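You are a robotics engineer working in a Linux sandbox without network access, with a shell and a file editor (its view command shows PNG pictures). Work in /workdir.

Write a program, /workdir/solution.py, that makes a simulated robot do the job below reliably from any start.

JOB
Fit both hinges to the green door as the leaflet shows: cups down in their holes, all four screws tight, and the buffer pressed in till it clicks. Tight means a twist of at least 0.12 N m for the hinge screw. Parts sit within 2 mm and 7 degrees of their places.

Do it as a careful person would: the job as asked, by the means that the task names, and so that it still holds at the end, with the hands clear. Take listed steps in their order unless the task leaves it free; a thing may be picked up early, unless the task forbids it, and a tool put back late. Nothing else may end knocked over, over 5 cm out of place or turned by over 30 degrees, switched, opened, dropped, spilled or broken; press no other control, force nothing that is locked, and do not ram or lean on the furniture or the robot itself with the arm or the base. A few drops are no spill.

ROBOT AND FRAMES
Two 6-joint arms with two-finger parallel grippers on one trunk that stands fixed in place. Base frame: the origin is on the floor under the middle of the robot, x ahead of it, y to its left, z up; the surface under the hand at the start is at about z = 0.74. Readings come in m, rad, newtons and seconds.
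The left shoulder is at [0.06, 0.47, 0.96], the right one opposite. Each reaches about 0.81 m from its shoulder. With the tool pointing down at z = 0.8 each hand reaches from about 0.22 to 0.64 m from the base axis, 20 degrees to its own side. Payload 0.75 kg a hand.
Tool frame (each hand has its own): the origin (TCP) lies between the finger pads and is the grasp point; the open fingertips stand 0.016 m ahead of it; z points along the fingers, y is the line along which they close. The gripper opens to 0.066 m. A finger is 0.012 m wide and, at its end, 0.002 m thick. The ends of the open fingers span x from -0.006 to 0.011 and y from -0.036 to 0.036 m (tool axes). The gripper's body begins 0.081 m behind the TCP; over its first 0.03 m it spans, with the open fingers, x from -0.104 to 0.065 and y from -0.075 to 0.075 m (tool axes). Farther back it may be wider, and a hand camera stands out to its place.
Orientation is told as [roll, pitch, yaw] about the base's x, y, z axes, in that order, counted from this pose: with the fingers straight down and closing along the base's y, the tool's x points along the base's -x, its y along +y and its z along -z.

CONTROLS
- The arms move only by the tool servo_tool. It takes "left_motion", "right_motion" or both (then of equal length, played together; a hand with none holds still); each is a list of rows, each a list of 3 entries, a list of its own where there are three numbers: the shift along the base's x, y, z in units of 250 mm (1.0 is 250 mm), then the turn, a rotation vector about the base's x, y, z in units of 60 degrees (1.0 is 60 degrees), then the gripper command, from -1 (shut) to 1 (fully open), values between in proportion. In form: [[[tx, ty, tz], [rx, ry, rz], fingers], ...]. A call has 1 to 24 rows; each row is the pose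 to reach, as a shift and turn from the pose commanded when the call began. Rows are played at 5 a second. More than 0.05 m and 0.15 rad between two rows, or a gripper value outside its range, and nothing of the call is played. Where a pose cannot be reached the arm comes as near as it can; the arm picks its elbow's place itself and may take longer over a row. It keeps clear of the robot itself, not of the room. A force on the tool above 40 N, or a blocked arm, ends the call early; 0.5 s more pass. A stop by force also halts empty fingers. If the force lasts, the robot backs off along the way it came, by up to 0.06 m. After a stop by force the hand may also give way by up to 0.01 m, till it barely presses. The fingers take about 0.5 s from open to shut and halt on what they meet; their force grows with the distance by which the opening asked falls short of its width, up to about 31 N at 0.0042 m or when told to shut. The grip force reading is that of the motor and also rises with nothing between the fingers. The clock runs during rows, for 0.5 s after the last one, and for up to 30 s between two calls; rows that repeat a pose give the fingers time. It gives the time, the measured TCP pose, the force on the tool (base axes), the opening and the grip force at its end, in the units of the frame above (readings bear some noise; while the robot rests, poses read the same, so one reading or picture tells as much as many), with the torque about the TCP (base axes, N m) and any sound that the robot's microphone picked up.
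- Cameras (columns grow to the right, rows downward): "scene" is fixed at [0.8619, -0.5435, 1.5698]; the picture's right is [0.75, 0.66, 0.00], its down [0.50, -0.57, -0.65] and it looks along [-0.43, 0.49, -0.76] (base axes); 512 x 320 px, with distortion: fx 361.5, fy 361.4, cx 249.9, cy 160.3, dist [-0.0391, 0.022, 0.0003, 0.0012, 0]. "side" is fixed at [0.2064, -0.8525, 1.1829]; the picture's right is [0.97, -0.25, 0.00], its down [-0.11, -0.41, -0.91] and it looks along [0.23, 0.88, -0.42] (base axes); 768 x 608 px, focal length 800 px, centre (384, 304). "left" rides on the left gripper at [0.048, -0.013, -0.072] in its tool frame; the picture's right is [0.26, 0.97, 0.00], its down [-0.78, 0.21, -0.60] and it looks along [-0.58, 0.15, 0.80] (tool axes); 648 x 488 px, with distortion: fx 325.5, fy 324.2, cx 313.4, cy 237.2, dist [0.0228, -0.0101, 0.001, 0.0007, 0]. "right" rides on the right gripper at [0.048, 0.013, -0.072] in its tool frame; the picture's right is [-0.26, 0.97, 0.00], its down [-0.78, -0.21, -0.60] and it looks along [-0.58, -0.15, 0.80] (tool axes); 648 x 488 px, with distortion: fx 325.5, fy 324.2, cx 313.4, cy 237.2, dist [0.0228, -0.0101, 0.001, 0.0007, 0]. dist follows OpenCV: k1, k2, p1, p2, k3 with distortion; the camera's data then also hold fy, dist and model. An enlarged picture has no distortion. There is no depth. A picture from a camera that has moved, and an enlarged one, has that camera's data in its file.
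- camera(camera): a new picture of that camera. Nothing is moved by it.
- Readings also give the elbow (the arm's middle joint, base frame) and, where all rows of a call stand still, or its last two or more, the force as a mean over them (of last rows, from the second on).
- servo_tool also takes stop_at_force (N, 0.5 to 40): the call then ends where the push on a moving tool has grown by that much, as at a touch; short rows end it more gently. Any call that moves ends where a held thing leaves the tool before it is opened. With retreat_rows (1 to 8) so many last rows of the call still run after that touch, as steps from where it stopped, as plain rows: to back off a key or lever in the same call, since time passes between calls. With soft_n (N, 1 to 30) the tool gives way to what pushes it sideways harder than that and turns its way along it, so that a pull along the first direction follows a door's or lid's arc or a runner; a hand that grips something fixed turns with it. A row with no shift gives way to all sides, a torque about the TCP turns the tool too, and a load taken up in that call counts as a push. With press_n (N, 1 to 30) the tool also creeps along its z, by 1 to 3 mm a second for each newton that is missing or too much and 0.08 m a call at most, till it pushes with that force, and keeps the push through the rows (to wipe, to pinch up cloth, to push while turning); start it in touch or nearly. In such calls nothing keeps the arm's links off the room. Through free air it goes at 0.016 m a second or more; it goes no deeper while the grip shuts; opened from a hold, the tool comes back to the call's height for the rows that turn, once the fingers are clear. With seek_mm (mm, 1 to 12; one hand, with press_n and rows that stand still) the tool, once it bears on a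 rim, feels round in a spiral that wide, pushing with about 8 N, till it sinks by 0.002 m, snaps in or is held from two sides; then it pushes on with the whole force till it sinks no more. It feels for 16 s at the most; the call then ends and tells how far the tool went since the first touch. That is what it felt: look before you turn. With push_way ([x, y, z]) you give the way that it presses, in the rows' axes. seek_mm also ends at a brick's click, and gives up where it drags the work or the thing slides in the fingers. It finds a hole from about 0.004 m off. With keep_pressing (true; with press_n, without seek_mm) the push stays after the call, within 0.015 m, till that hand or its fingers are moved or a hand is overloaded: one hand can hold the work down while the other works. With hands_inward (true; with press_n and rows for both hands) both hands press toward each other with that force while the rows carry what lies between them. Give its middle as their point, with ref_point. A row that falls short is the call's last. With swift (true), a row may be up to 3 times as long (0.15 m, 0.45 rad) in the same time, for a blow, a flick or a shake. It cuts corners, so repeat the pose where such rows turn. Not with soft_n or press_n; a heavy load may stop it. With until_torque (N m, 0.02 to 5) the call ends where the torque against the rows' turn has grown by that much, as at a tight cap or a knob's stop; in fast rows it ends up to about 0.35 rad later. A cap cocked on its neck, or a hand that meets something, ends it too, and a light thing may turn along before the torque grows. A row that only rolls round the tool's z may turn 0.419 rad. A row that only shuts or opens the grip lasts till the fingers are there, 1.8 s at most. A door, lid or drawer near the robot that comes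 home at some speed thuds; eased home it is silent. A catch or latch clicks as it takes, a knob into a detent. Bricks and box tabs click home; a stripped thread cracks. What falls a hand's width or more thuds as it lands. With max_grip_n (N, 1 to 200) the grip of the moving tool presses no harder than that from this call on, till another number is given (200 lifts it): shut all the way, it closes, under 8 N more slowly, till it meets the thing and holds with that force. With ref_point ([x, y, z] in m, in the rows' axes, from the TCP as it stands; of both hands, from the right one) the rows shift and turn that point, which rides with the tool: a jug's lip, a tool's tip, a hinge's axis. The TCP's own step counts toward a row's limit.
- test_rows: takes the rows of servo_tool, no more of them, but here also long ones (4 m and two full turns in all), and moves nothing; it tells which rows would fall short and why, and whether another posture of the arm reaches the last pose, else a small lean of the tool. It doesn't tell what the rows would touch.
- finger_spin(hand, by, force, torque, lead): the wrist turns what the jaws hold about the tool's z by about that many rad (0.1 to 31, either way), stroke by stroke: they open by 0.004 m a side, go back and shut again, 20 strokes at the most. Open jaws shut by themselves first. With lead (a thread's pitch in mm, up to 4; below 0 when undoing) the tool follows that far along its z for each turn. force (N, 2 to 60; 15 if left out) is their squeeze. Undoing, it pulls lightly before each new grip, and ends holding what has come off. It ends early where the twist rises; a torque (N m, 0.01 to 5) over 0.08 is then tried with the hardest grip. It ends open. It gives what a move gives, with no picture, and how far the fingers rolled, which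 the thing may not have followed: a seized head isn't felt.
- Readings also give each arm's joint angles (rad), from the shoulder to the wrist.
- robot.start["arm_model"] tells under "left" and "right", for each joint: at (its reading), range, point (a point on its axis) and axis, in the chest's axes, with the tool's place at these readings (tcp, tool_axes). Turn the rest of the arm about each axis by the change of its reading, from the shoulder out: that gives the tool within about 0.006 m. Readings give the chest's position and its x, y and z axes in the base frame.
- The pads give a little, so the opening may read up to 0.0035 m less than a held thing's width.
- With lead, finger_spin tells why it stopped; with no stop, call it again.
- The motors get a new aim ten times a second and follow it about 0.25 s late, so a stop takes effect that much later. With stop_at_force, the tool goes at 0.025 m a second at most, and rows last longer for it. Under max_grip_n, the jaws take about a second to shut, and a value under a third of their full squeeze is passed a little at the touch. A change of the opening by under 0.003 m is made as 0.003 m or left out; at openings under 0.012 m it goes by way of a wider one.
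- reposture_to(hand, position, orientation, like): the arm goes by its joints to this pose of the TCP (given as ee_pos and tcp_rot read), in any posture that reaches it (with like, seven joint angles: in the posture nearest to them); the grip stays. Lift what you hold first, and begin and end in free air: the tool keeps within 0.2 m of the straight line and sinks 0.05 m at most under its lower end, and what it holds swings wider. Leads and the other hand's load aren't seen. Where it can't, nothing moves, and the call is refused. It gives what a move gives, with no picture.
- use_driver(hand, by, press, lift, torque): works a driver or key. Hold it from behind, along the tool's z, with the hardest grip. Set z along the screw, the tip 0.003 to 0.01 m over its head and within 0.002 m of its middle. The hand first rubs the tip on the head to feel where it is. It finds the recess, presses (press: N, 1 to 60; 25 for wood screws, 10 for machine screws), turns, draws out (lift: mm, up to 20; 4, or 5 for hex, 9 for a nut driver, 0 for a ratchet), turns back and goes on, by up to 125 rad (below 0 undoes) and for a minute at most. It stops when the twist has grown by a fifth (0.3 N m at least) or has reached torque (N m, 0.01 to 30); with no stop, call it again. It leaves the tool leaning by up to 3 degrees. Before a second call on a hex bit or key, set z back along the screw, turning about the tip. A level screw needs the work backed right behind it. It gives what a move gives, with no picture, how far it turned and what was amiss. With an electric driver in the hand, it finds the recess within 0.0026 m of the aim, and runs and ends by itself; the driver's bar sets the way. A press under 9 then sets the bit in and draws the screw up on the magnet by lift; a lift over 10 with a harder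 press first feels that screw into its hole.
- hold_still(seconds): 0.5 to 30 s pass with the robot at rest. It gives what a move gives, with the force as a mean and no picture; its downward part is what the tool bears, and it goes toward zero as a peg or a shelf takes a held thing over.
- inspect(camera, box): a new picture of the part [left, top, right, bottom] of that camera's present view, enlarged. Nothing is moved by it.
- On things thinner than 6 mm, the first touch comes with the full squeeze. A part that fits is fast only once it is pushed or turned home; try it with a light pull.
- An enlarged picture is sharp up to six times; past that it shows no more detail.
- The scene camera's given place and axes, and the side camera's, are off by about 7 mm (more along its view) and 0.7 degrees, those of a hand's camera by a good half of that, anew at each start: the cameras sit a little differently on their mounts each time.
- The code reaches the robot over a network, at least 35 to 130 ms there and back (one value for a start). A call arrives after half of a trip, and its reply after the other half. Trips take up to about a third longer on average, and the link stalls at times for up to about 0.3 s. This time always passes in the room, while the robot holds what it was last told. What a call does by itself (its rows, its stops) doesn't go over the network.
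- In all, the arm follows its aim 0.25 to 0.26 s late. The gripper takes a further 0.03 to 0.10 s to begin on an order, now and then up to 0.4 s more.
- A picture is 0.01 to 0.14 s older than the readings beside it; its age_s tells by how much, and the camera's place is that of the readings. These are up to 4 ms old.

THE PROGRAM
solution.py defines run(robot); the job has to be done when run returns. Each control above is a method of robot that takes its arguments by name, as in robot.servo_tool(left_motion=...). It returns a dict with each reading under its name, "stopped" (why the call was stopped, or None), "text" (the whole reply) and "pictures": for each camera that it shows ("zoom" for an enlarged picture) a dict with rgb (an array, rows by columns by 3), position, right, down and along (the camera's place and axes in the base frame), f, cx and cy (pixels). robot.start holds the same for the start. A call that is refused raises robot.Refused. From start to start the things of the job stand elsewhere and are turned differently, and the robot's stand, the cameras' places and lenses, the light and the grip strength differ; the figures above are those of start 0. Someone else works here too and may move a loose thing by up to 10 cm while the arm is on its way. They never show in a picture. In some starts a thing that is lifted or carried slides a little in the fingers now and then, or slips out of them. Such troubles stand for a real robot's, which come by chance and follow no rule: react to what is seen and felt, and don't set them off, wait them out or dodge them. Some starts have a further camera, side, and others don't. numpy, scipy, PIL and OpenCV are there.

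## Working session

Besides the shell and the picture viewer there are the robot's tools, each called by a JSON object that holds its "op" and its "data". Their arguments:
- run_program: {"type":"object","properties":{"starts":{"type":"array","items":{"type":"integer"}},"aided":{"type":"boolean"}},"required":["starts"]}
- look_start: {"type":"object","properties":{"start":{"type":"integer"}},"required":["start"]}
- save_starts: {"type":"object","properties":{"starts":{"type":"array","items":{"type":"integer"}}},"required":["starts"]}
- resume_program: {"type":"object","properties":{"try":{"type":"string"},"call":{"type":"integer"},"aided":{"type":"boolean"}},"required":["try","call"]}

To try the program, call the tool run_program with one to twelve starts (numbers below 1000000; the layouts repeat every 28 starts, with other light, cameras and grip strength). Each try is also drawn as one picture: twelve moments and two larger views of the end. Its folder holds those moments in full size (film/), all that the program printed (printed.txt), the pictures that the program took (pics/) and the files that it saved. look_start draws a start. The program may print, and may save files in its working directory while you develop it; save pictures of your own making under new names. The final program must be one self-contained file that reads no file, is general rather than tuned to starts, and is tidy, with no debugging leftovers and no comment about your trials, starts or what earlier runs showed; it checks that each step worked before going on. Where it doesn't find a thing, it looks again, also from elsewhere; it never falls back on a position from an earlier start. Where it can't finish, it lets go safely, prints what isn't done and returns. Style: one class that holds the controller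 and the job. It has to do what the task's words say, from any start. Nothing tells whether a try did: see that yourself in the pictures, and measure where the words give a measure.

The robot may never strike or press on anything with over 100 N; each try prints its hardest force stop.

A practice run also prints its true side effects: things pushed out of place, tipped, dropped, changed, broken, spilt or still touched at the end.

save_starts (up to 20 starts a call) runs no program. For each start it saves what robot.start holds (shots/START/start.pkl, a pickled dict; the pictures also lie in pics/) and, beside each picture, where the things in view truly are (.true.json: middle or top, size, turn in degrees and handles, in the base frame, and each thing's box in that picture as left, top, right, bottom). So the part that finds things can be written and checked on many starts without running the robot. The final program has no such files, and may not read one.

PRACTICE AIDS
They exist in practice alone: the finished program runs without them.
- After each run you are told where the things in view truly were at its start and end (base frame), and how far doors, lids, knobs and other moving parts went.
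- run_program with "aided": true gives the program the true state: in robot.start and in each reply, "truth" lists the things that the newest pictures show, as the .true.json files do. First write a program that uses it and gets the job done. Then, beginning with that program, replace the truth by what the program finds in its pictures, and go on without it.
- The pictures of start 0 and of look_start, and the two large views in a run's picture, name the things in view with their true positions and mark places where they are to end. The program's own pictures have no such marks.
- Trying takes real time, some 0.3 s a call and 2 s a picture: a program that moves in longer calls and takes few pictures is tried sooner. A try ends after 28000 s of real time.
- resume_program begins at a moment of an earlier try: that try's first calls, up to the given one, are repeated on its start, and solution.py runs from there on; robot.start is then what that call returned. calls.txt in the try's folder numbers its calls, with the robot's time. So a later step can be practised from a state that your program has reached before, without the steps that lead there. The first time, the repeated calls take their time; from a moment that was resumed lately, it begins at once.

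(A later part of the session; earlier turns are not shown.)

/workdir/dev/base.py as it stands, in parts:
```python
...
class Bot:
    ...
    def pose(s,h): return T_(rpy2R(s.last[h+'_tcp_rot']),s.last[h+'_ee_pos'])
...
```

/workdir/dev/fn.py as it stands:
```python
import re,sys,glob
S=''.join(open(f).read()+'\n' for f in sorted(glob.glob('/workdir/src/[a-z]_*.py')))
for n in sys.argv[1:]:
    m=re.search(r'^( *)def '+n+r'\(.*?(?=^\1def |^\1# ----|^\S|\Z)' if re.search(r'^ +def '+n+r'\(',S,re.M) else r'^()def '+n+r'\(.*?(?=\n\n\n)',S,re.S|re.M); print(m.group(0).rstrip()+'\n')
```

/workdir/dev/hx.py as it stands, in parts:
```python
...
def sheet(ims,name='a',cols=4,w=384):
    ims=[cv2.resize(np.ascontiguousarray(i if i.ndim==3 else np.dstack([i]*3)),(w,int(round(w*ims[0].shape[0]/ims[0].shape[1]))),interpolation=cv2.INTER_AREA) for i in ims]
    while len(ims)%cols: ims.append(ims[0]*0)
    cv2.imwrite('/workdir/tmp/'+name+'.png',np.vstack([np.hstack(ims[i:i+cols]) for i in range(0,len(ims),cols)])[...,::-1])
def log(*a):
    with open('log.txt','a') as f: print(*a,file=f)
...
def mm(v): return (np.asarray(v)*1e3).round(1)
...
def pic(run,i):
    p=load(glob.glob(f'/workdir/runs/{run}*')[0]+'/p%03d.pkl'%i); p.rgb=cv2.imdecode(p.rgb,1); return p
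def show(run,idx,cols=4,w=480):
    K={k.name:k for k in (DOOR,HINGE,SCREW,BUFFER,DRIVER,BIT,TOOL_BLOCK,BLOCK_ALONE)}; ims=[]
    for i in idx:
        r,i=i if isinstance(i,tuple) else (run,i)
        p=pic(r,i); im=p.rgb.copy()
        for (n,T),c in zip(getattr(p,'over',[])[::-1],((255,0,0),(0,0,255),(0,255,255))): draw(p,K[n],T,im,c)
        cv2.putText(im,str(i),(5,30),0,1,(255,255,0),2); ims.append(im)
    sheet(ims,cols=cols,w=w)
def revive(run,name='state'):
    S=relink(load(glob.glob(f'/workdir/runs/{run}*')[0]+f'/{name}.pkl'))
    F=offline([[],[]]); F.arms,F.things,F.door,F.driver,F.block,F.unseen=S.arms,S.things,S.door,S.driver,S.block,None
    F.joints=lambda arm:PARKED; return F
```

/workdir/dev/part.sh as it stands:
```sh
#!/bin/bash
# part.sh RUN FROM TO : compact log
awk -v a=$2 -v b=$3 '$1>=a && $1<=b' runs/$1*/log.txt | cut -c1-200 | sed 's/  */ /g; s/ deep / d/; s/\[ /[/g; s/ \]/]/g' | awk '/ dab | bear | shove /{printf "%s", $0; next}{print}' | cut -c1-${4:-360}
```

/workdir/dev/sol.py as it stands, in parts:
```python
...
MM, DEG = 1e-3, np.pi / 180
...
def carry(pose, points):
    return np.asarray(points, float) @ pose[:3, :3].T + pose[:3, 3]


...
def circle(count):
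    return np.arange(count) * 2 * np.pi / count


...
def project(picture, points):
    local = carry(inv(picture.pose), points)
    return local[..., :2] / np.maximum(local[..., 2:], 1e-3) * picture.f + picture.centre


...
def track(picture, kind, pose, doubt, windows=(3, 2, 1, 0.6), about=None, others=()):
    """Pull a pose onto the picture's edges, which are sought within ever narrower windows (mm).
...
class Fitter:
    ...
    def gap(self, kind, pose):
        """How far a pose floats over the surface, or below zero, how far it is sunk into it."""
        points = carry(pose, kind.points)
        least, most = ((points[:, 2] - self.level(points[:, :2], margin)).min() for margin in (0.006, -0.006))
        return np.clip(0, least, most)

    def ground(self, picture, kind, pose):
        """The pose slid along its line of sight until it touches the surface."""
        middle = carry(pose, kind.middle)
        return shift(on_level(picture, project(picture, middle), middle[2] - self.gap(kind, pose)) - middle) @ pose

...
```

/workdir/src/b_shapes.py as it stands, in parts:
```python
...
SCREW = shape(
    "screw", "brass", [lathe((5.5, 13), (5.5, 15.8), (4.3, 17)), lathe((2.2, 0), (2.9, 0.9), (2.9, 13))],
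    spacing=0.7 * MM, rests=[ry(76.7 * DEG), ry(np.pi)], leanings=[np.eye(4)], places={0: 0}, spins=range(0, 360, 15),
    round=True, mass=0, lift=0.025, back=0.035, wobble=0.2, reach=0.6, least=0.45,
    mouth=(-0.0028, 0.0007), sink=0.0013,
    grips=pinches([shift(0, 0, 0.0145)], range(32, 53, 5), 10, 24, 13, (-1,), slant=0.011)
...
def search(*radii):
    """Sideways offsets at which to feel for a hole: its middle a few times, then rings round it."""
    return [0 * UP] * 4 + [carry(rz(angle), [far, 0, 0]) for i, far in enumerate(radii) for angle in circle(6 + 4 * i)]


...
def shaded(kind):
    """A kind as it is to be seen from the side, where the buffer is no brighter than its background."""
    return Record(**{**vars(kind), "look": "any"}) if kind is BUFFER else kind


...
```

```bash
cd /workdir; python dev/fn.py finger_solids hand_balls track edges project pinches; grep -n "^CAMERA\|^FINGER" -A4 src/*.py
```

```text
    finger = MM * np.array([[x, y, z] for xs, ys, z in FINGER for x in xs for y in ys]) + [0, opening / 2, 0]
    return [ConvexHull(carry(tool, finger * [1, side, 1])).equations for side in (1, -1)]

def hand_balls(opening):
    """Spheres (x, y, z, radius) in the tool frame that cover the fingers, gripper and camera."""
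    balls = [[tip + (root - tip) * f, s * (opening / 2 + 0.001 + 0.016 * f), 0.015 - 0.069 * f, 0.0002 + 0.0145 * f]
             for s in (1, -1) for tip, root in ((-0.001, -0.02), (0.008, 0.021))
             for f in (0, 0.07, 0.15, 0.25, 0.38, 0.52, 0.68, 0.85, 1)]
    balls += [[x, s * (opening / 2 + 0.017), -0.069, 0.019] for x in (-0.01, 0.01) for s in (1, -1)]
    balls += [[x, y, -0.09, 0.023] for x in (-0.007, 0.007) for y in np.linspace(-0.064, 0.064, 8)]
    balls += [[0.052, y, -0.086, 0.021] for y in (-0.013, 0.013)]
    balls += [[x, y, z, 0.024] for x, z in ((-0.098, -0.117), (-0.076, -0.128), (-0.052, -0.128))
              for y in (-0.01, 0.01)]
    return np.array(balls + [[-0.008, 0, -0.118, 0.035], [0, 0, -0.155, 0.037], [0, 0, -0.195, 0.039]])

def track(picture, kind, pose, doubt, windows=(3, 2, 1, 0.6), about=None, others=()):
    """Pull a pose onto the picture's edges, which are sought within ever narrower windows (mm).

    doubt holds the prior spread of turn and shift in the frame about.  Returns the pose, the
    share of the edges that is in sight, the share of those that fit (score), their number and
    the information matrix of the fit.
    """
    about = shift(carry(pose, kind.middle)) if about is None else about
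    inner, x, prior = inv(about) @ pose, np.zeros(6), np.diag(np.asarray(doubt, float) ** -2)
    screens = [planes for other in others for planes in solids(*other)]
    for window in windows:
        index, pixels, normals = edges(picture, kind, about @ twist(x) @ inner)
        shown = len(index) and (sample(unhindered(picture), pixels) > 0.99) & ~hidden(
            skin(kind, about @ twist(x) @ inner, index), picture.pose[:3, 3], screens)
        if np.sum(shown) < 12:
            return Record(pose=pose, score=0, share=0, count=0, information=0 * prior, evenness=0)
        dots = np.median(scale(picture, carry(pose, kind.points[index])))
        reach = max(window * MM * dots, 2)
        steps = np.arange(-np.ceil(reach) - 1, np.ceil(reach) + 2)
        probes = pixels[:, None] + steps[:, None] * normals[:, None]
        strength = contrast(kind.look, *(sample(d, probes) for d in slopes(picture, kind.look)),
                            normals[:, :1, None], normals[:, 1:, None])
        middle = strength[:, 1:-1]
        peaks = ((middle >= strength[:, :-2]) & (middle > strength[:, 2:]) & (middle > 0.016)
                 & (sample(unhindered(picture), probes[:, 1:-1]) > 0.99))
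        merit = peaks * middle ** 0.5 * np.exp(-0.7 * (steps[1:-1] / reach) ** 2)
        found = np.flatnonzero(shown & peaks.any(1))
        best = merit[found].argmax(1)
        a, b, c = (strength[found, best + k] for k in range(3))
        targets = pixels[found] + normals[found] * (steps[best + 1] + 0.5 * (a - c) / (a - 2 * b + c))[:, None]

        def misses(x):
            points = carry(about @ twist(x) @ inner, kind.points[index[found]])
            return ((project(picture, points) - targets) * normals[found]).sum(1)

        for tightness in (0.8, 0.5, 0.35):
            miss = misses(x)
            jac = np.array([(misses(x + 1e-6 * d) - miss) / 1e-6 for d in np.eye(6)]).T
            weights = (1 + (miss / (reach * tightness)) ** 2) ** -2 / (2.0 + (0.7 * MM * dots) ** 2)
            information = jac.T @ (jac * weights[:, None])
            x = x - np.linalg.solve(information + prior, jac.T @ (weights * miss) + prior @ x)
    fitting, weights = found[abs(misses(x)) < max(0.3 * MM * dots, 0.9)], kind.weights[index]
    return Record(pose=about @ twist(x) @ inner, count=len(fitting), information=information,
                  score=weights[fitting].sum() / max(weights[shown].sum(), 20), share=shown.mean(),
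                  evenness=evenness(normals, fitting, kind.points[index, 2] > 0.016))

def edges(picture, kind, pose):
    """Indices, pixels and outward normals of the edge points that face the camera."""
    eye = picture.pose[:3, 3]
    toward = carry(inv(pose), eye) - kind.points
    first, second = (toward * kind.first).sum(1) > 0, (toward * kind.second).sum(1) > 0
    index = np.flatnonzero((first != second) | (first & kind.sharp))
    if kind.flat:
        pixels = project(picture, carry(pose, kind.points[index]))
        index = index[((pixels > -20) & (pixels < np.add(picture.rgb.shape[1::-1], 20))).all(1)]
    index = index[~hidden(skin(kind, pose, index), eye, solids(kind, pose))]
    pixels, along, out = (project(picture, carry(pose, kind.points[index] + 0.1 * MM * way))
                          for way in (0, kind.along[index], kind.outward[index]))
    normals = (along - pixels)[:, ::-1] * [1, -1]
    length = norm(normals, axis=1)
    normals *= (np.sign((normals * (out - pixels)).sum(1)) / (length + 1e-12))[:, None]
    dots = scale(picture, carry(pose, kind.points[index]))
    keep = np.flatnonzero(length > 0.03 * MM * dots)
    cell = kind.spacing * (np.median(dots) if len(dots) else 1)
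    cells = np.round(np.c_[pixels[keep] / cell, normals[keep]]) @ [1e6, 1e2, 3, 1]
    keep = keep[np.unique(cells, return_index=True)[1]]
    return index[keep], pixels[keep], normals[keep]

def project(picture, points):
    local = carry(inv(picture.pose), points)
    return local[..., :2] / np.maximum(local[..., 2:], 1e-3) * picture.f + picture.centre

def pinches(frames, leans, width, opening, depth, flips=(1, -1), cost=0.0, fine=True, slant=0.0):
    """Grips across each frame's y, the fingers leaning from its -z toward its x.

    With flip 1 the camera rides on the side of the frame's z, with -1 on the other.  Only fine
    grips serve to put a thing in its final place; the camera has to see that place past the thing.
    """
    point = np.array([PAD, 0, depth * MM])
    return [Record(tool=frame @ ry(-lean * DEG) @ DOWN @ rz(np.pi * (flip * (lean or 1) > 0)) @ shift(-point),
                   point=point, span=width * MM, opening=opening * MM, cost=cost + slant * (lean - leans[0]) ** 2,
                   fine=fine and (flip > 0 or abs(lean) < 50 or norm(frame[:3, 3]) < 0.02))
            for frame in frames for lean in leans for flip in flips]

src/a_geometry.py:103:CAMERA = {"left": twist([-0.5439, -0.4187, 1.2643, 0.04828, -0.01277, -0.07266]),
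src/a_geometry.py-104-          "right": twist([-0.4485, -0.5827, 1.7593, 0.04824, 0.01277, -0.07203])}
src/a_geometry.py-105-OPEN, PAD = 0.066, 0.0035                                # widest opening; pads' middle in x
src/a_geometry.py-106-BODY = [(shift(-0.03, 0, 0.805), np.array([0.22, 0.66, 0.035]))] + [
src/a_geometry.py-107-    (shift(0.06, y, 0.9), np.array([0.08, 0.08, 0.1])) for y in (-0.47, 0.47)]
--
src/c_vision.py:3:FINGER = (((-2.5, 10), (-0.7, 3), 17), ((-22, 24), (-0.7, 25), -35), ((-27, 29), (0, 30), -62))
src/c_vision.py-4-CELL, CORNER = 0.005, np.array([0.15, -0.85])             # the plan of the table is a grid of such cells
src/c_vision.py-5-PLAN = CORNER + CELL * np.dstack(np.meshgrid(np.arange(190), np.arange(340), indexing="ij"))
src/c_vision.py-6-
src/c_vision.py-7-
```

```bash
cd /workdir; cat > dev/t51.py <<'E'
from hx import *
runs_=['073_start1049','073_start1042','069_start1021','069_start314','069_start1023','069_start310','069_start316','069_start328']
ims=[]
for r in runs_:
    F=revive(r)
    for i in range(1,20):
        p=pic(r,i)
        if p.arm=='right' and p.point is None: 
            last=p
            if i>9: break
    p=last; a=F.arms[1]
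    im=p.rgb.copy()
    for M,c in ((np.eye(4),(255,0,0)),(a.mount,(0,255,0))):
        q=Record(pose=M@a.camera,f=p.f,centre=p.centre)
        for s in (1,-1):
            for x in (-.0015,.009):
                u=project(q,np.array([x,s*.033,.016])); cv2.circle(im,tuple(u.round().astype(int).tolist()),1,c,-1)
    print(r,p.f,p.centre,p.opening)
    ims.append(im[100:300,130:500])
sheet(ims,cols=2,w=740)
E
cd dev; python t51.py
```

```text
073_start1049 327.0 [314.  237.5] 0.0659
073_start1042 327.0 [314.  237.5] 0.0661
069_start1021 327.0 [314.  237.5] 0.0659
069_start314 327.0 [314.  237.5] 0.0659
069_start1023 327.0 [314.  237.5] 0.066
069_start310 327.0 [314.  237.5] 0.0659
069_start316 327.0 [314.  237.5] 0.0661
069_start328 327.0 [314.  237.5] 0.0661
```

View /workdir/tmp/a.png

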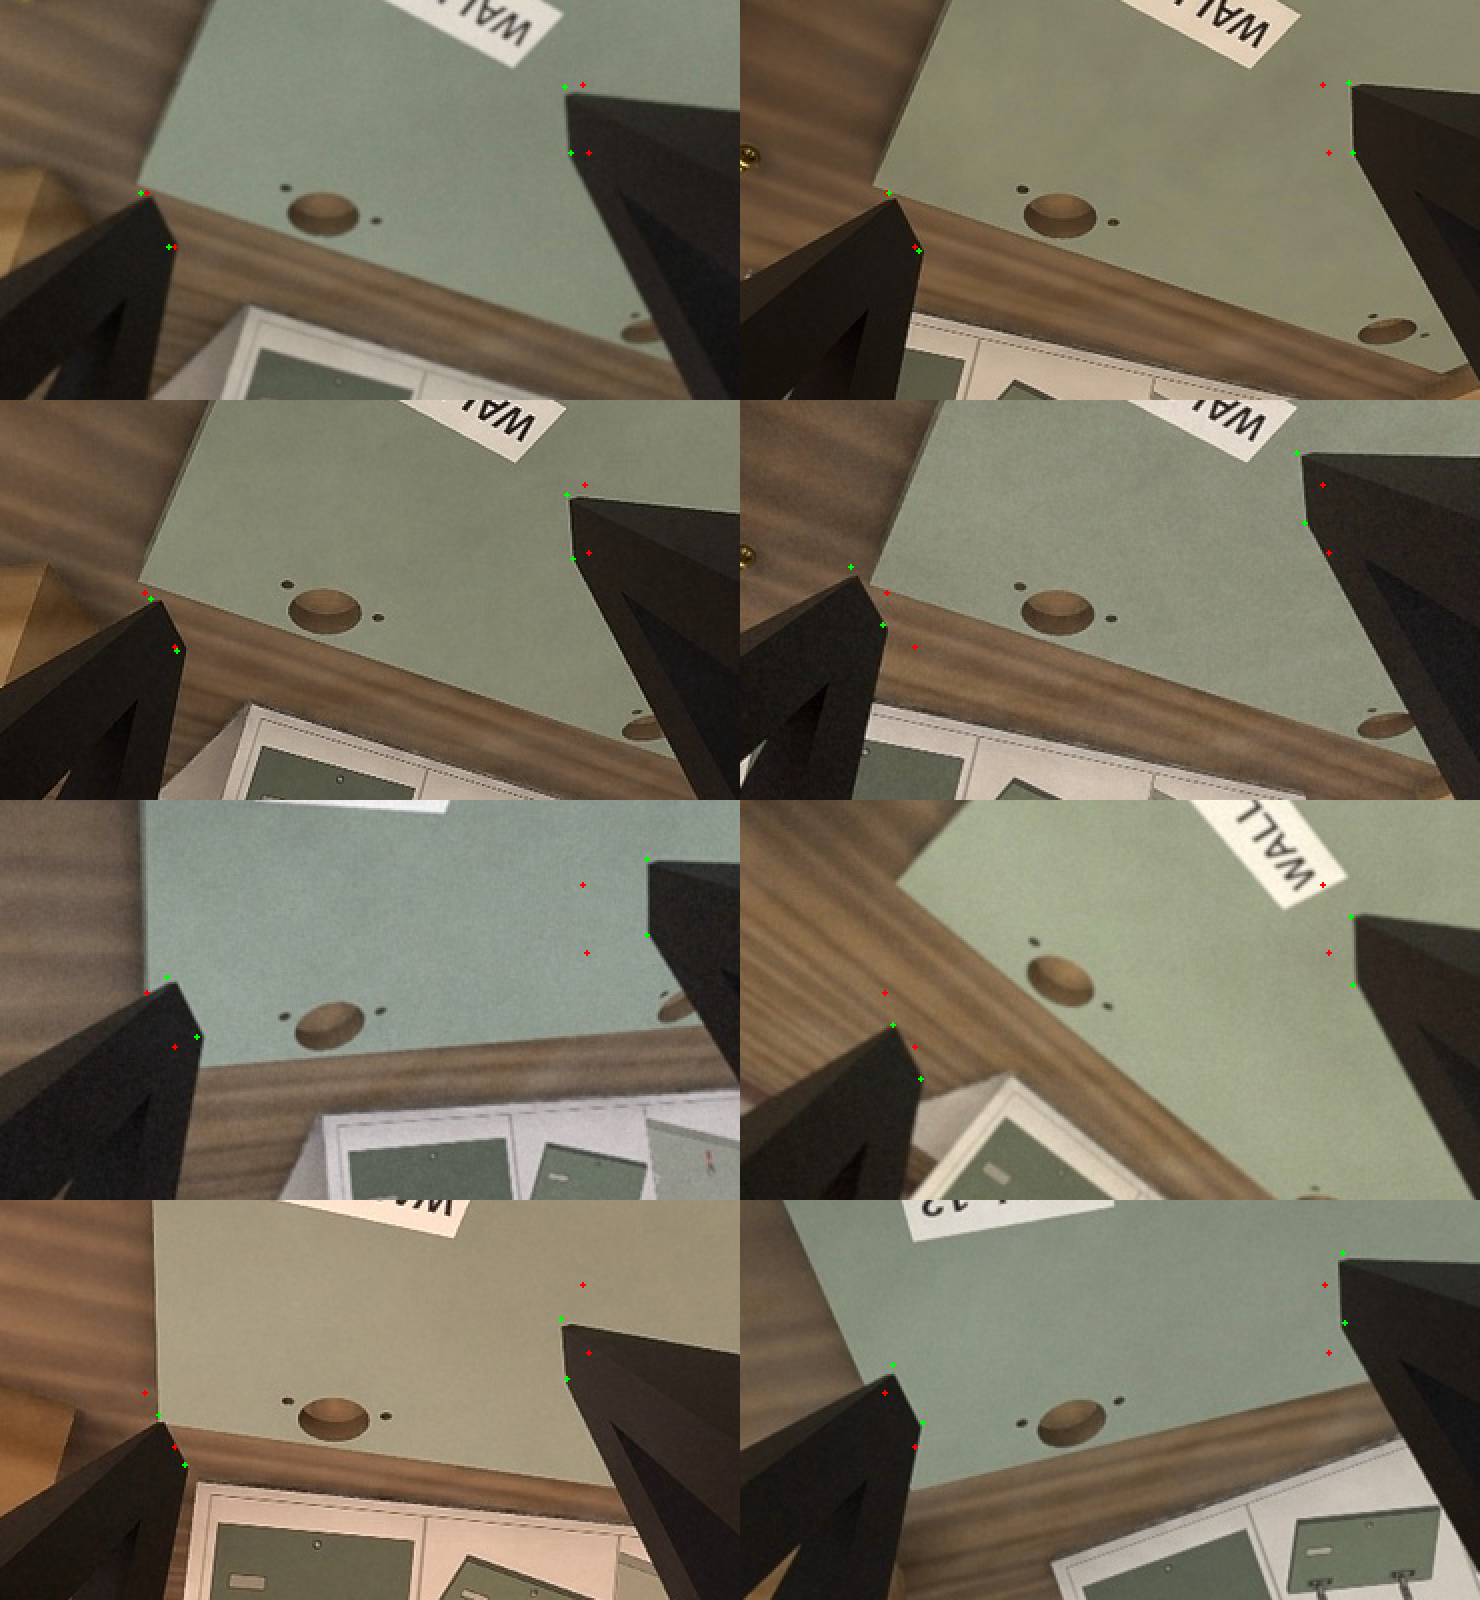

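```bash
cd /workdir; dev/part.sh 073_start1049 534 765 230 | grep -v "^[0-9]* hold\|set down" | head -70; cd dev; python - <<'E'
from hx import *
show('073_start1049',[106,107,108,109,111,112,113,116,117,118,121,122],cols=4,w=380)
for i in (106,107,108,111,112,115,116,117,120,121,122,123):
    p=pic('073_start1049',i); T=p.over[-1][1]; m=carry(T,SCREW.middle)
    tr=min([t for t in p.truth if t['name']=='hinge screw'],key=lambda t:norm(np.array(t['centre'])-m))
    print(i,mm(m),tr['centre'],tr['tilt'],mm(p.pose[:3,3]),p.read.round(2))
E
```

```text
534 STEP set screw 2 stand t=1274 real=1607
534 grip screw right rough z [0.97 -0. -0.23] x [-0.1 0.9 -0.4] q [0.7 0.6 1.6 -0. 1. 2.7]
537 refine screw True 0.73 moved 2 axis 1 spin -0 pic 123
539 dab [0.4 0.6 -1.7] d0 540 dab [-0.5 -1.9 0.5] d0 541 dab [0.4 -0.3 2.1] d0.002 542 shut w 17.4
549 dab [-1.8 0.1 -0.9] d0 550 dab [1.1 1.2 -1.9] d0.003 554 refine screw True 0.73 moved 1 axis 0 spin 0 pic 126
554 grip screw right rough z [0.99 0. 0.12] x [0.1 0. -1.] q [0.9 0.6 1.5 -0.4 1.1 1.9]
556 refine screw True 0.73 moved 4 axis 1 spin 0 pic 127
558 dab [0.6 -0.2 -2.7] d0 559 dab [-0.3 -1.1 -0.] d0 560 dab [0.1 1.6 4.2] d0.002 561 dab [1. 1.2 4.1] d0.002 562 dab [-1.1 -1.2 4.1] d0.002 563 shut w 9.9
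570 dab [-1. -0.1 -2.] d0 571 dab [-0.6 -1.5 -1.8] d0.003 575 refine screw True 0.73 moved 2 axis 1 spin -0 pic 130
575 grip screw right fine z [0.53 0. -0.85] x [-0.8 0. -0.5] q [0.3 0.9 1.3 0.7 1.4 0.9]
578 refine screw True 0.73 moved 4 axis 1 spin 0 pic 131
580 dab [0.2 -0.3 -1.1] d0 581 dab [-0.4 0. -0.2] d0 582 dab [0.9 2. 5.] d0.002 583 dab [1.8 0.8 4.7] d0.002 584 grip screw right rough z [0.84 0. -0.55] x [0.5 -0. 0.8] q [0.5 0.7 1.5 0.4 1.1 -2.]
588 refine screw True 0.73 moved 3 axis 0 spin 0 pic 132
590 dab [1.4 -1.3 -1.8] d0 591 dab [-0.3 0.7 1.2] d0 592 dab [1.5 -0.2 4.1] d0.002 593 dab [-0. 1. 4.3] d0.002 594 shut w 3.6
601 dab [-0.8 -1.6 -3.2] d0 602 dab [0.4 1.3 -1.8] d0.003 606 refine screw True 0.73 moved 1 axis 2 spin -0 pic 135
606 grip screw right rough z [0.97 -0. -0.23] x [0.1 0.9 0.4] q [0.7 0.6 1.5 -0. 1. -2.8]
608 refine screw True 0.73 moved 4 axis 1 spin 0 pic 136
610 dab [-1.7 -1.1 -4.6] d0 611 dab [0.4 -0.5 1.9] d0 612 dab [0.2 1.1 2.4] d0.002 613 shut w 17.4
620 dab [-0.4 -0.2 -1.4] d0 621 dab [0.6 -0.3 -2.6] d0.003 625 refine screw True 0.73 moved 0 axis 1 spin -0 pic 139
625 grip screw right fine z [0.67 0. -0.74] x [-0.7 0. -0.7] q [0.5 0.4 2.1 -1.9 -0.4 -1.8]
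627 SHORT ["right hand out of reach, approached as far as the arm can: row 22 (row 22: the arm can't take that pose from this posture; short by 0.009 m and 0.052 rad)"] [0.55 0.43 1.98 -1.62 0.02 
628 take_aim False
630 refine screw True 0.73 moved 2 axis 0 spin -0 pic 140
632 dab [0.2 -1. -0.1] d0 633 dab [0.2 -0.2 -1.3] d0 634 dab [2.6 2.5 4.8] d0.002 635 dab [0.3 1.6 4.7] d0.002 636 grip screw right rough z [0.97 0. -0.23] x [0.2 0. 1.] q [0.7 0.6 1.5 -0. 1. -0.4]
641 refine screw True 0.73 moved 2 axis 0 spin 0 pic 141
643 dab [0.1 0.1 0.4] d0 644 dab [0.5 -0.3 2.5] d0.002 645 shut w 3.8
652 dab [-0.8 -1.8 -1.2] d0 653 dab [-0.3 0. -2.5] d0.003 657 refine screw True 0.73 moved 0 axis 2 spin -0 pic 144
657 FAIL the screw does not come into a grip that serves | 
658 STEP set screw 2 stand t=1529 real=1918
658 grip screw right fine z [0.67 0. -0.74] x [-0.7 0. -0.7] q [0.4 0.6 1.7 0.8 0.9 1.1]
663 refine screw True 0.73 moved 2 axis 0 spin -0 pic 145
665 dab [-0.4 -0.4 -0.7] d0 666 dab [-0.7 -0. 1.] d0 667 dab [3.5 1.6 4.6] d0.002 668 dab [1.5 0. 4.7] d0.002 669 grip screw right rough z [0.97 0. -0.23] x [0. -1. -0.] q [0.7 0.6 1.5 -0. 1. 0.4]
672 refine screw True 0.73 moved 2 axis 1 spin 0 pic 146
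674 dab [0.9 1. 0.8] d0 675 dab [-2.4 -2.3 -0.9] d0 676 dab [-0.3 -0. 2.6] d0.002 677 shut w 17.0
684 dab [-0.5 -0. 0.5] d0 685 dab [-0.2 0.5 -2.5] d0.003 689 refine screw True 0.73 moved 1 axis 1 spin -0 pic 149
689 grip screw right fine z [0.53 0. -0.85] x [-0.8 0. -0.5] q [0.3 0.7 1.7 0.9 1. 0.9]
693 refine screw True 0.73 moved 2 axis 1 spin 0 pic 150
695 dab [-0.3 -0.7 -0.6] d0 696 dab [-0.5 0.1 -0.1] d0 697 dab [2. 1.9 5.1] d0.002 698 dab [1.3 1.4 4.9] d0.002 699 grip screw right rough z [0.99 0. 0.12] x [-0.1 0. 1.] q [0.9 0.7 1.3 -0.3 1.3 -0.9]
703 refine screw True 0.73 moved 1 axis 0 spin 0 pic 151
705 dab [-0.5 -1.3 -0.3] d0 706 dab [-0.8 -0.8 -1.] d0 707 dab [0.3 1.9 4.3] d0.002 708 dab [1.2 0.9 4.3] d0.002 709 dab [-0.3 0.8 4.2] d0.002 710 shut w 3.8
718 dab [-3.2 -0.9 -1.5] d0 719 dab [2. 0. -2.1] d0.003 723 refine screw True 0.73 moved 0 axis 1 spin -0 pic 154
723 grip screw right fine z [0.73 0. -0.68] x [-0.7 0. -0.7] q [1. 0.7 1.5 -0.6 1.2 -1.1]
728 refine screw True 0.73 moved 2 axis 0 spin 0 pic 155
730 dab [-0.1 -0.7 -1.] d0 731 dab [-0.3 0.8 1.] d0 732 dab [1.8 2. 4.6] d0.002 733 dab [0.5 0.1 4.7] d0.002 734 grip screw right fine z [0.79 0. -0.62] x [-0.6 0. -0.8] q [0.9 0.7 1.5 -0.5 1.1 -1.1]
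736 refine screw True 0.73 moved 0 axis 0 spin -0 pic 156
738 dab [-0.5 0.5 -0.5] d0 739 dab [-0.3 0. 0.8] d0 740 dab [1.2 0.5 4.1] d0.002 741 dab [0.6 0. 4.1] d0.002 742 shut w 9.7
748 door True 0.00 [515. -2.1] -1.56 hinge 0.4 [-1.0, -1.0] pic 159
750 dab [-0.6 -0. -0.1] d0 751 dab [0.5 1.3 -0.3] d0.003 752 hold True 0.73 w 9.7 [0.8 1.5 -0.6] [-1.6 -0. 3.7] pic 160
752 door True 0.00 [515.8 -2.6] -1.69 hinge -0.1 [-1.0, -1.0] pic 160
752 tip [-19.5 2.7 -0.] ([0.585, -0.088, 0.767], 1)
753 dab [-0.2 -1.3 1.] d0 754 dab [-0.3 -0.4 -1.] d0 755 hold True 0.73 w 9.7 [1.6 2. -0.2] [-1.6 -0.2 3.6] pic 161
755 door True 0.00 [517.4 -2.6] -1.71 hinge -0.0 [-1.0, -1.0] pic 161
755 tip [-2. -0.6 3.8] ([0.604, -0.091, 0.77], 2)
756 dab [0.2 0.8 -1.] d0.0013 757 hold True 0.73 w 9.7 [1.7 2.6 0.2] [-1.9 -0.3 3.4] pic 162
757 door True 0.00 [517.8 -1.4] -1.72 hinge -0.4 [-1.0, -1.0] pic 162
757 tip [-0.4 -0.4 -0.6] ([0.606, -0.09, 0.766], 0)
761 door True 0.00 [515.6 -1.] -1.65 hinge -0.1 [-1.0, -1.0] pic 163
761 stands True 0.73 ([0.606, -0.09, 0.766], 0) pic 163
761 STEP tighten screw 1 drive t=1762 real=2233
761 grip driver right fine z [0.97 0. -0.26] x [0.3 0. 1.] q [0.1 0.7 1.6 -0.9 -0.6 -2.5]
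106 [ 421.5 -163.7  758.5] [0.421, -0.161, 0.762] 77 [ 441.4 -208.9  880.4] [ 0.71  0.62  1.54  0.01  1.01 -1.62]
107 [ 423.1 -164.5  757.9] [0.421, -0.161, 0.762] 77 [ 463.8 -186.   890.1] [0.39 0.84 1.3  0.65 1.37 0.91]
108 [ 425.1 -166.6  757.7] [0.421, -0.161, 0.762] 77 [ 402.6 -124.   880.2] [0.69 0.63 1.52 0.02 1.   1.47]
111 [ 418.4 -163.6  757.7] [0.415, -0.158, 0.762] 77 [ 396.  -122.5  880.8] [0.7  0.61 1.54 0.02 1.01 1.52]
112 [ 415.1 -160.3  757.9] [0.415, -0.158, 0.762] 77 [ 440.  -202.9  889.4] [ 0.72  0.59  1.54  0.02  0.98 -1.62]
115 [ 418.9 -164.3  758.4] [0.418, -0.162, 0.762] 77 [ 434.5 -206.3  883.1] [ 0.73  0.61  1.54 -0.03  1.02 -1.55]
116 [ 420.1 -165.2  757.7] [0.418, -0.162, 0.762] 77 [ 460.3 -188.6  889.7] [0.38 0.8  1.36 0.67 1.32 0.92]
117 [ 421.8 -164.1  757.8] [0.418, -0.162, 0.762] 77 [ 380.6 -185.8  890. ] [ 0.7   0.61  1.51  0.01  1.01 -0.03]
120 [ 418.6 -162.7  758.6] [0.415, -0.161, 0.762] 77 [ 377.9 -186.6  883. ] [ 0.7   0.64  1.5   0.04  1.04 -0.09]
121 [ 417.4 -163.8  758.3] [0.415, -0.161, 0.762] 77 [ 469.8 -193.3  885.4] [0.36 0.88 1.27 0.7  1.43 0.87]
122 [ 417.8 -163.9  757.7] [0.415, -0.161, 0.762] 77 [ 454.3 -178.2  896.4] [0.42 0.76 1.39 0.61 1.26 0.96]
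123 [ 417.  -166.2  758.1] [0.415, -0.161, 0.762] 77 [ 451.5 -130.7  879.2] [0.7  0.6  1.56 0.01 0.97 2.72]
```

View /workdir/tmp/a.png

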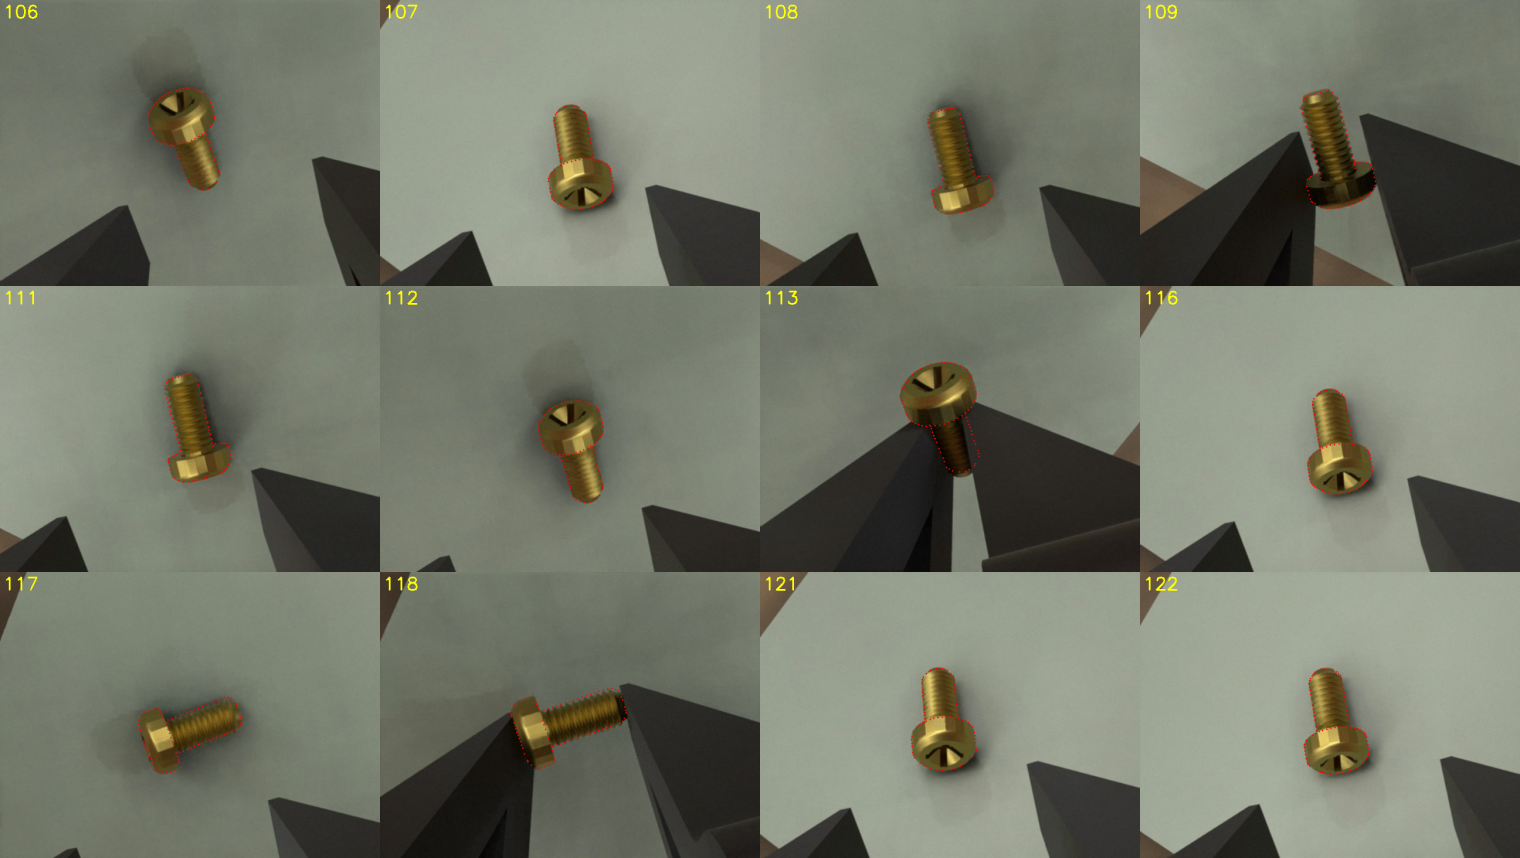

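```bash
cd /workdir/dev; cat > t52.py <<'E'
from hx import *
import re
for d in sorted(glob.glob('/workdir/runs/06[5679]*')+glob.glob('/workdir/runs/073*')):
    r=os.path.basename(d)
    if not os.path.exists(d+'/state.pkl'): continue
    F=revive(r); out={'left':[],'right':[]}; used={'left':[],'right':[]}; held={'left':[],'right':[]}
    for l in open(d+'/log.txt'):
        m=re.search(r'refine screw True.*pic (\d+)',l)
        if m:
            p=pic(r,int(m[1])); T=p.over[-1][1]
            if abs(T[2,2]-np.cos(76.7*DEG))>.1: continue
            g=F.gap(SCREW,T); T0=F.ground(p,SCREW,T)
            fit=track(p,shaded(SCREW),T0,[.003,.003,.15,.01,.01,.01],np.array([3,2,1.3,.8,.6,.6])*SCREW.reach)
            out[p.arm].append(F.gap(SCREW,fit.pose)*1e3); used[p.arm].append(g*1e3)
    print(r,*['%s n%d free %.1f±%.1f used %.1f (max %.1f) |'%(k[0],len(v),np.mean(v),np.std(v),np.mean(used[k]),max(used[k],key=abs)) for k,v in out.items() if v])
E
python t52.py; python fn.py shaded contrast slopes at_rest alike 2>/dev/null || (cd ..; python dev/fn.py shaded contrast slopes at_rest alike)
```

```text
065_start225 l n1 free -2.6±0.0 used -0.0 (max -0.0) | r n7 free -2.9±0.5 used -0.9 (max -2.3) |
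065_start227 l n3 free -1.9±0.8 used -0.0 (max -0.0) | r n10 free -3.2±0.4 used -0.7 (max -2.1) |
065_start229 l n4 free -3.7±0.2 used -2.4 (max -2.9) | r n8 free -3.0±0.5 used -1.2 (max -2.2) |
065_start231 l n7 free -3.8±0.5 used -2.7 (max -3.1) | r n4 free -2.3±0.8 used -0.0 (max -0.1) |
065_start233 l n5 free -1.1±5.6 used 1.9 (max 15.8) | r n7 free -0.3±5.1 used 2.5 (max 17.9) |
065_start236 l n2 free -4.1±0.1 used -2.1 (max -3.0) | r n8 free -3.2±0.6 used -1.1 (max -2.5) |
066_start252 l n3 free -3.8±0.4 used -1.5 (max -1.7) | r n6 free -2.0±0.5 used -0.3 (max -1.4) |
066_start254 l n4 free -2.9±0.4 used -0.9 (max -1.3) | r n8 free -2.3±0.3 used -0.0 (max -0.1) |
066_start263 l n2 free -3.3±0.2 used -1.4 (max -2.9) | r n15 free -3.7±0.7 used -2.5 (max -3.5) |
066_start265 l n9 free -0.7±7.4 used 1.1 (max -18.0) | r n8 free -3.9±1.2 used -4.0 (max -18.0) |
066_start267 l n13 free -2.0±1.2 used -0.4 (max -2.0) | r n17 free -2.5±1.1 used -0.5 (max -1.6) |
066_start270 l n3 free -0.1±6.7 used 5.1 (max 18.0) | r n6 free -6.3±5.5 used -3.6 (max -19.7) |
067_start291 l n8 free -2.2±2.1 used -1.2 (max -3.2) | r n10 free -2.9±1.6 used -1.3 (max -2.8) |
067_start293 l n2 free -3.5±0.0 used -10.5 (max -18.0) | r n4 free -3.5±0.3 used -2.5 (max -3.2) |
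067_start294 l n4 free -3.4±0.3 used -1.0 (max -1.8) | r n8 free -3.4±0.8 used -0.8 (max -2.2) |
067_start298 l n7 free -4.5±1.5 used -0.2 (max -1.4) | r n10 free -3.3±1.0 used -0.4 (max -2.3) |
067_start300 l n1 free -3.4±0.0 used -1.0 (max -1.0) | r n9 free -3.1±0.9 used -1.5 (max -3.3) |
067_start301 l n2 free -4.9±0.8 used -1.5 (max -1.6) | r n10 free -2.7±0.6 used -0.3 (max -1.3) |
069_start1021 l n3 free -3.5±0.6 used -1.1 (max -2.0) | r n11 free -3.2±0.2 used -1.1 (max -2.9) |
069_start1023 l n4 free -3.3±0.3 used -1.5 (max -2.4) | r n11 free -3.6±0.6 used -1.9 (max -3.4) |
069_start310 l n4 free -6.3±5.6 used -6.7 (max -19.4) | r n8 free -3.0±0.6 used -0.5 (max -2.3) |
069_start314 l n2 free -2.7±0.1 used -0.7 (max -1.4) | r n6 free -2.6±0.7 used -0.5 (max -1.7) |
069_start316 l n6 free -2.4±1.2 used -0.6 (max -2.5) | r n11 free -1.6±4.0 used 1.1 (max 17.9) |
069_start328 l n4 free -1.6±1.1 used -0.0 (max -0.1) | r n14 free -3.3±1.1 used -0.9 (max -3.2) |
073_start1042 l n2 free -3.2±0.0 used -2.4 (max -2.6) | r n6 free -3.0±0.6 used -1.4 (max -2.7) |
073_start1049 l n5 free -4.0±0.3 used -2.0 (max -3.3) | r n37 free -4.4±0.5 used -3.8 (max -4.9) |
def shaded(kind):
    """A kind as it is to be seen from the side, where the buffer is no brighter than its background."""
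    return Record(**{**vars(kind), "look": "any"}) if kind is BUFFER else kind

def contrast(look, dx, dy, nx, ny):
    """Strength of an edge with outward normal nx, ny; a thing is brighter than its surroundings in its look."""
    across, along = dx * nx + dy * ny, dy * nx - dx * ny
    strength = np.sqrt(np.maximum((across ** 2 - 3 * along ** 2).sum(-1), 0))
    return strength if look == "any" else strength * (across[..., 0] < 0)

def slopes(picture, look):
    """Gradients of the channels in which a thing of this look stands out."""
    mix = {"any": [[0, 0, 1], [2.2, 0, 0], [0, 1.5, 0]], "green": [[2, 0, 0.6]], "brass": [[0, 0.8, 0]],
           "white": [[0, -1, 0.8]], "tan": [[0, 0, 1]]}[look]
    channels = np.dstack([tones(picture) @ np.float32(row) for row in mix])
    return [cv2.Sobel(channels, -1, *order).reshape(channels.shape) / 8 for order in ((1, 0), (0, 1))]

def at_rest(kind, pose):
    """The pose turned exactly to the usual way of resting that it is close to, or None."""
    pose = canonical(kind, pose)
    middle = carry(pose, kind.middle)
    for rest in kind.rests:
        tilt = np.cross(pose[:3, :3] @ rest[2, :3], UP)
        if norm(tilt) < kind.wobble and pose[2, :3] @ rest[2, :3] > 0:
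            return shift(middle) @ turn(tilt) @ shift(-middle) @ pose
    return None

def alike(picture, kind, a, b):
    """Whether a thing takes up much the same place at two poses, in the room or in a picture."""
    ends = np.outer([kind.corners[:, 2].min(), kind.corners[:, 2].max()], UP)
    apart = norm(project(picture, carry(a, ends)) - project(picture, carry(b, ends)), axis=1).mean()
    return (apart < kind.size / 4 * scale(picture, a[:3, 3])
            or norm(carry(a, kind.middle) - carry(b, kind.middle)) < min(kind.size / 3, 0.015))
```

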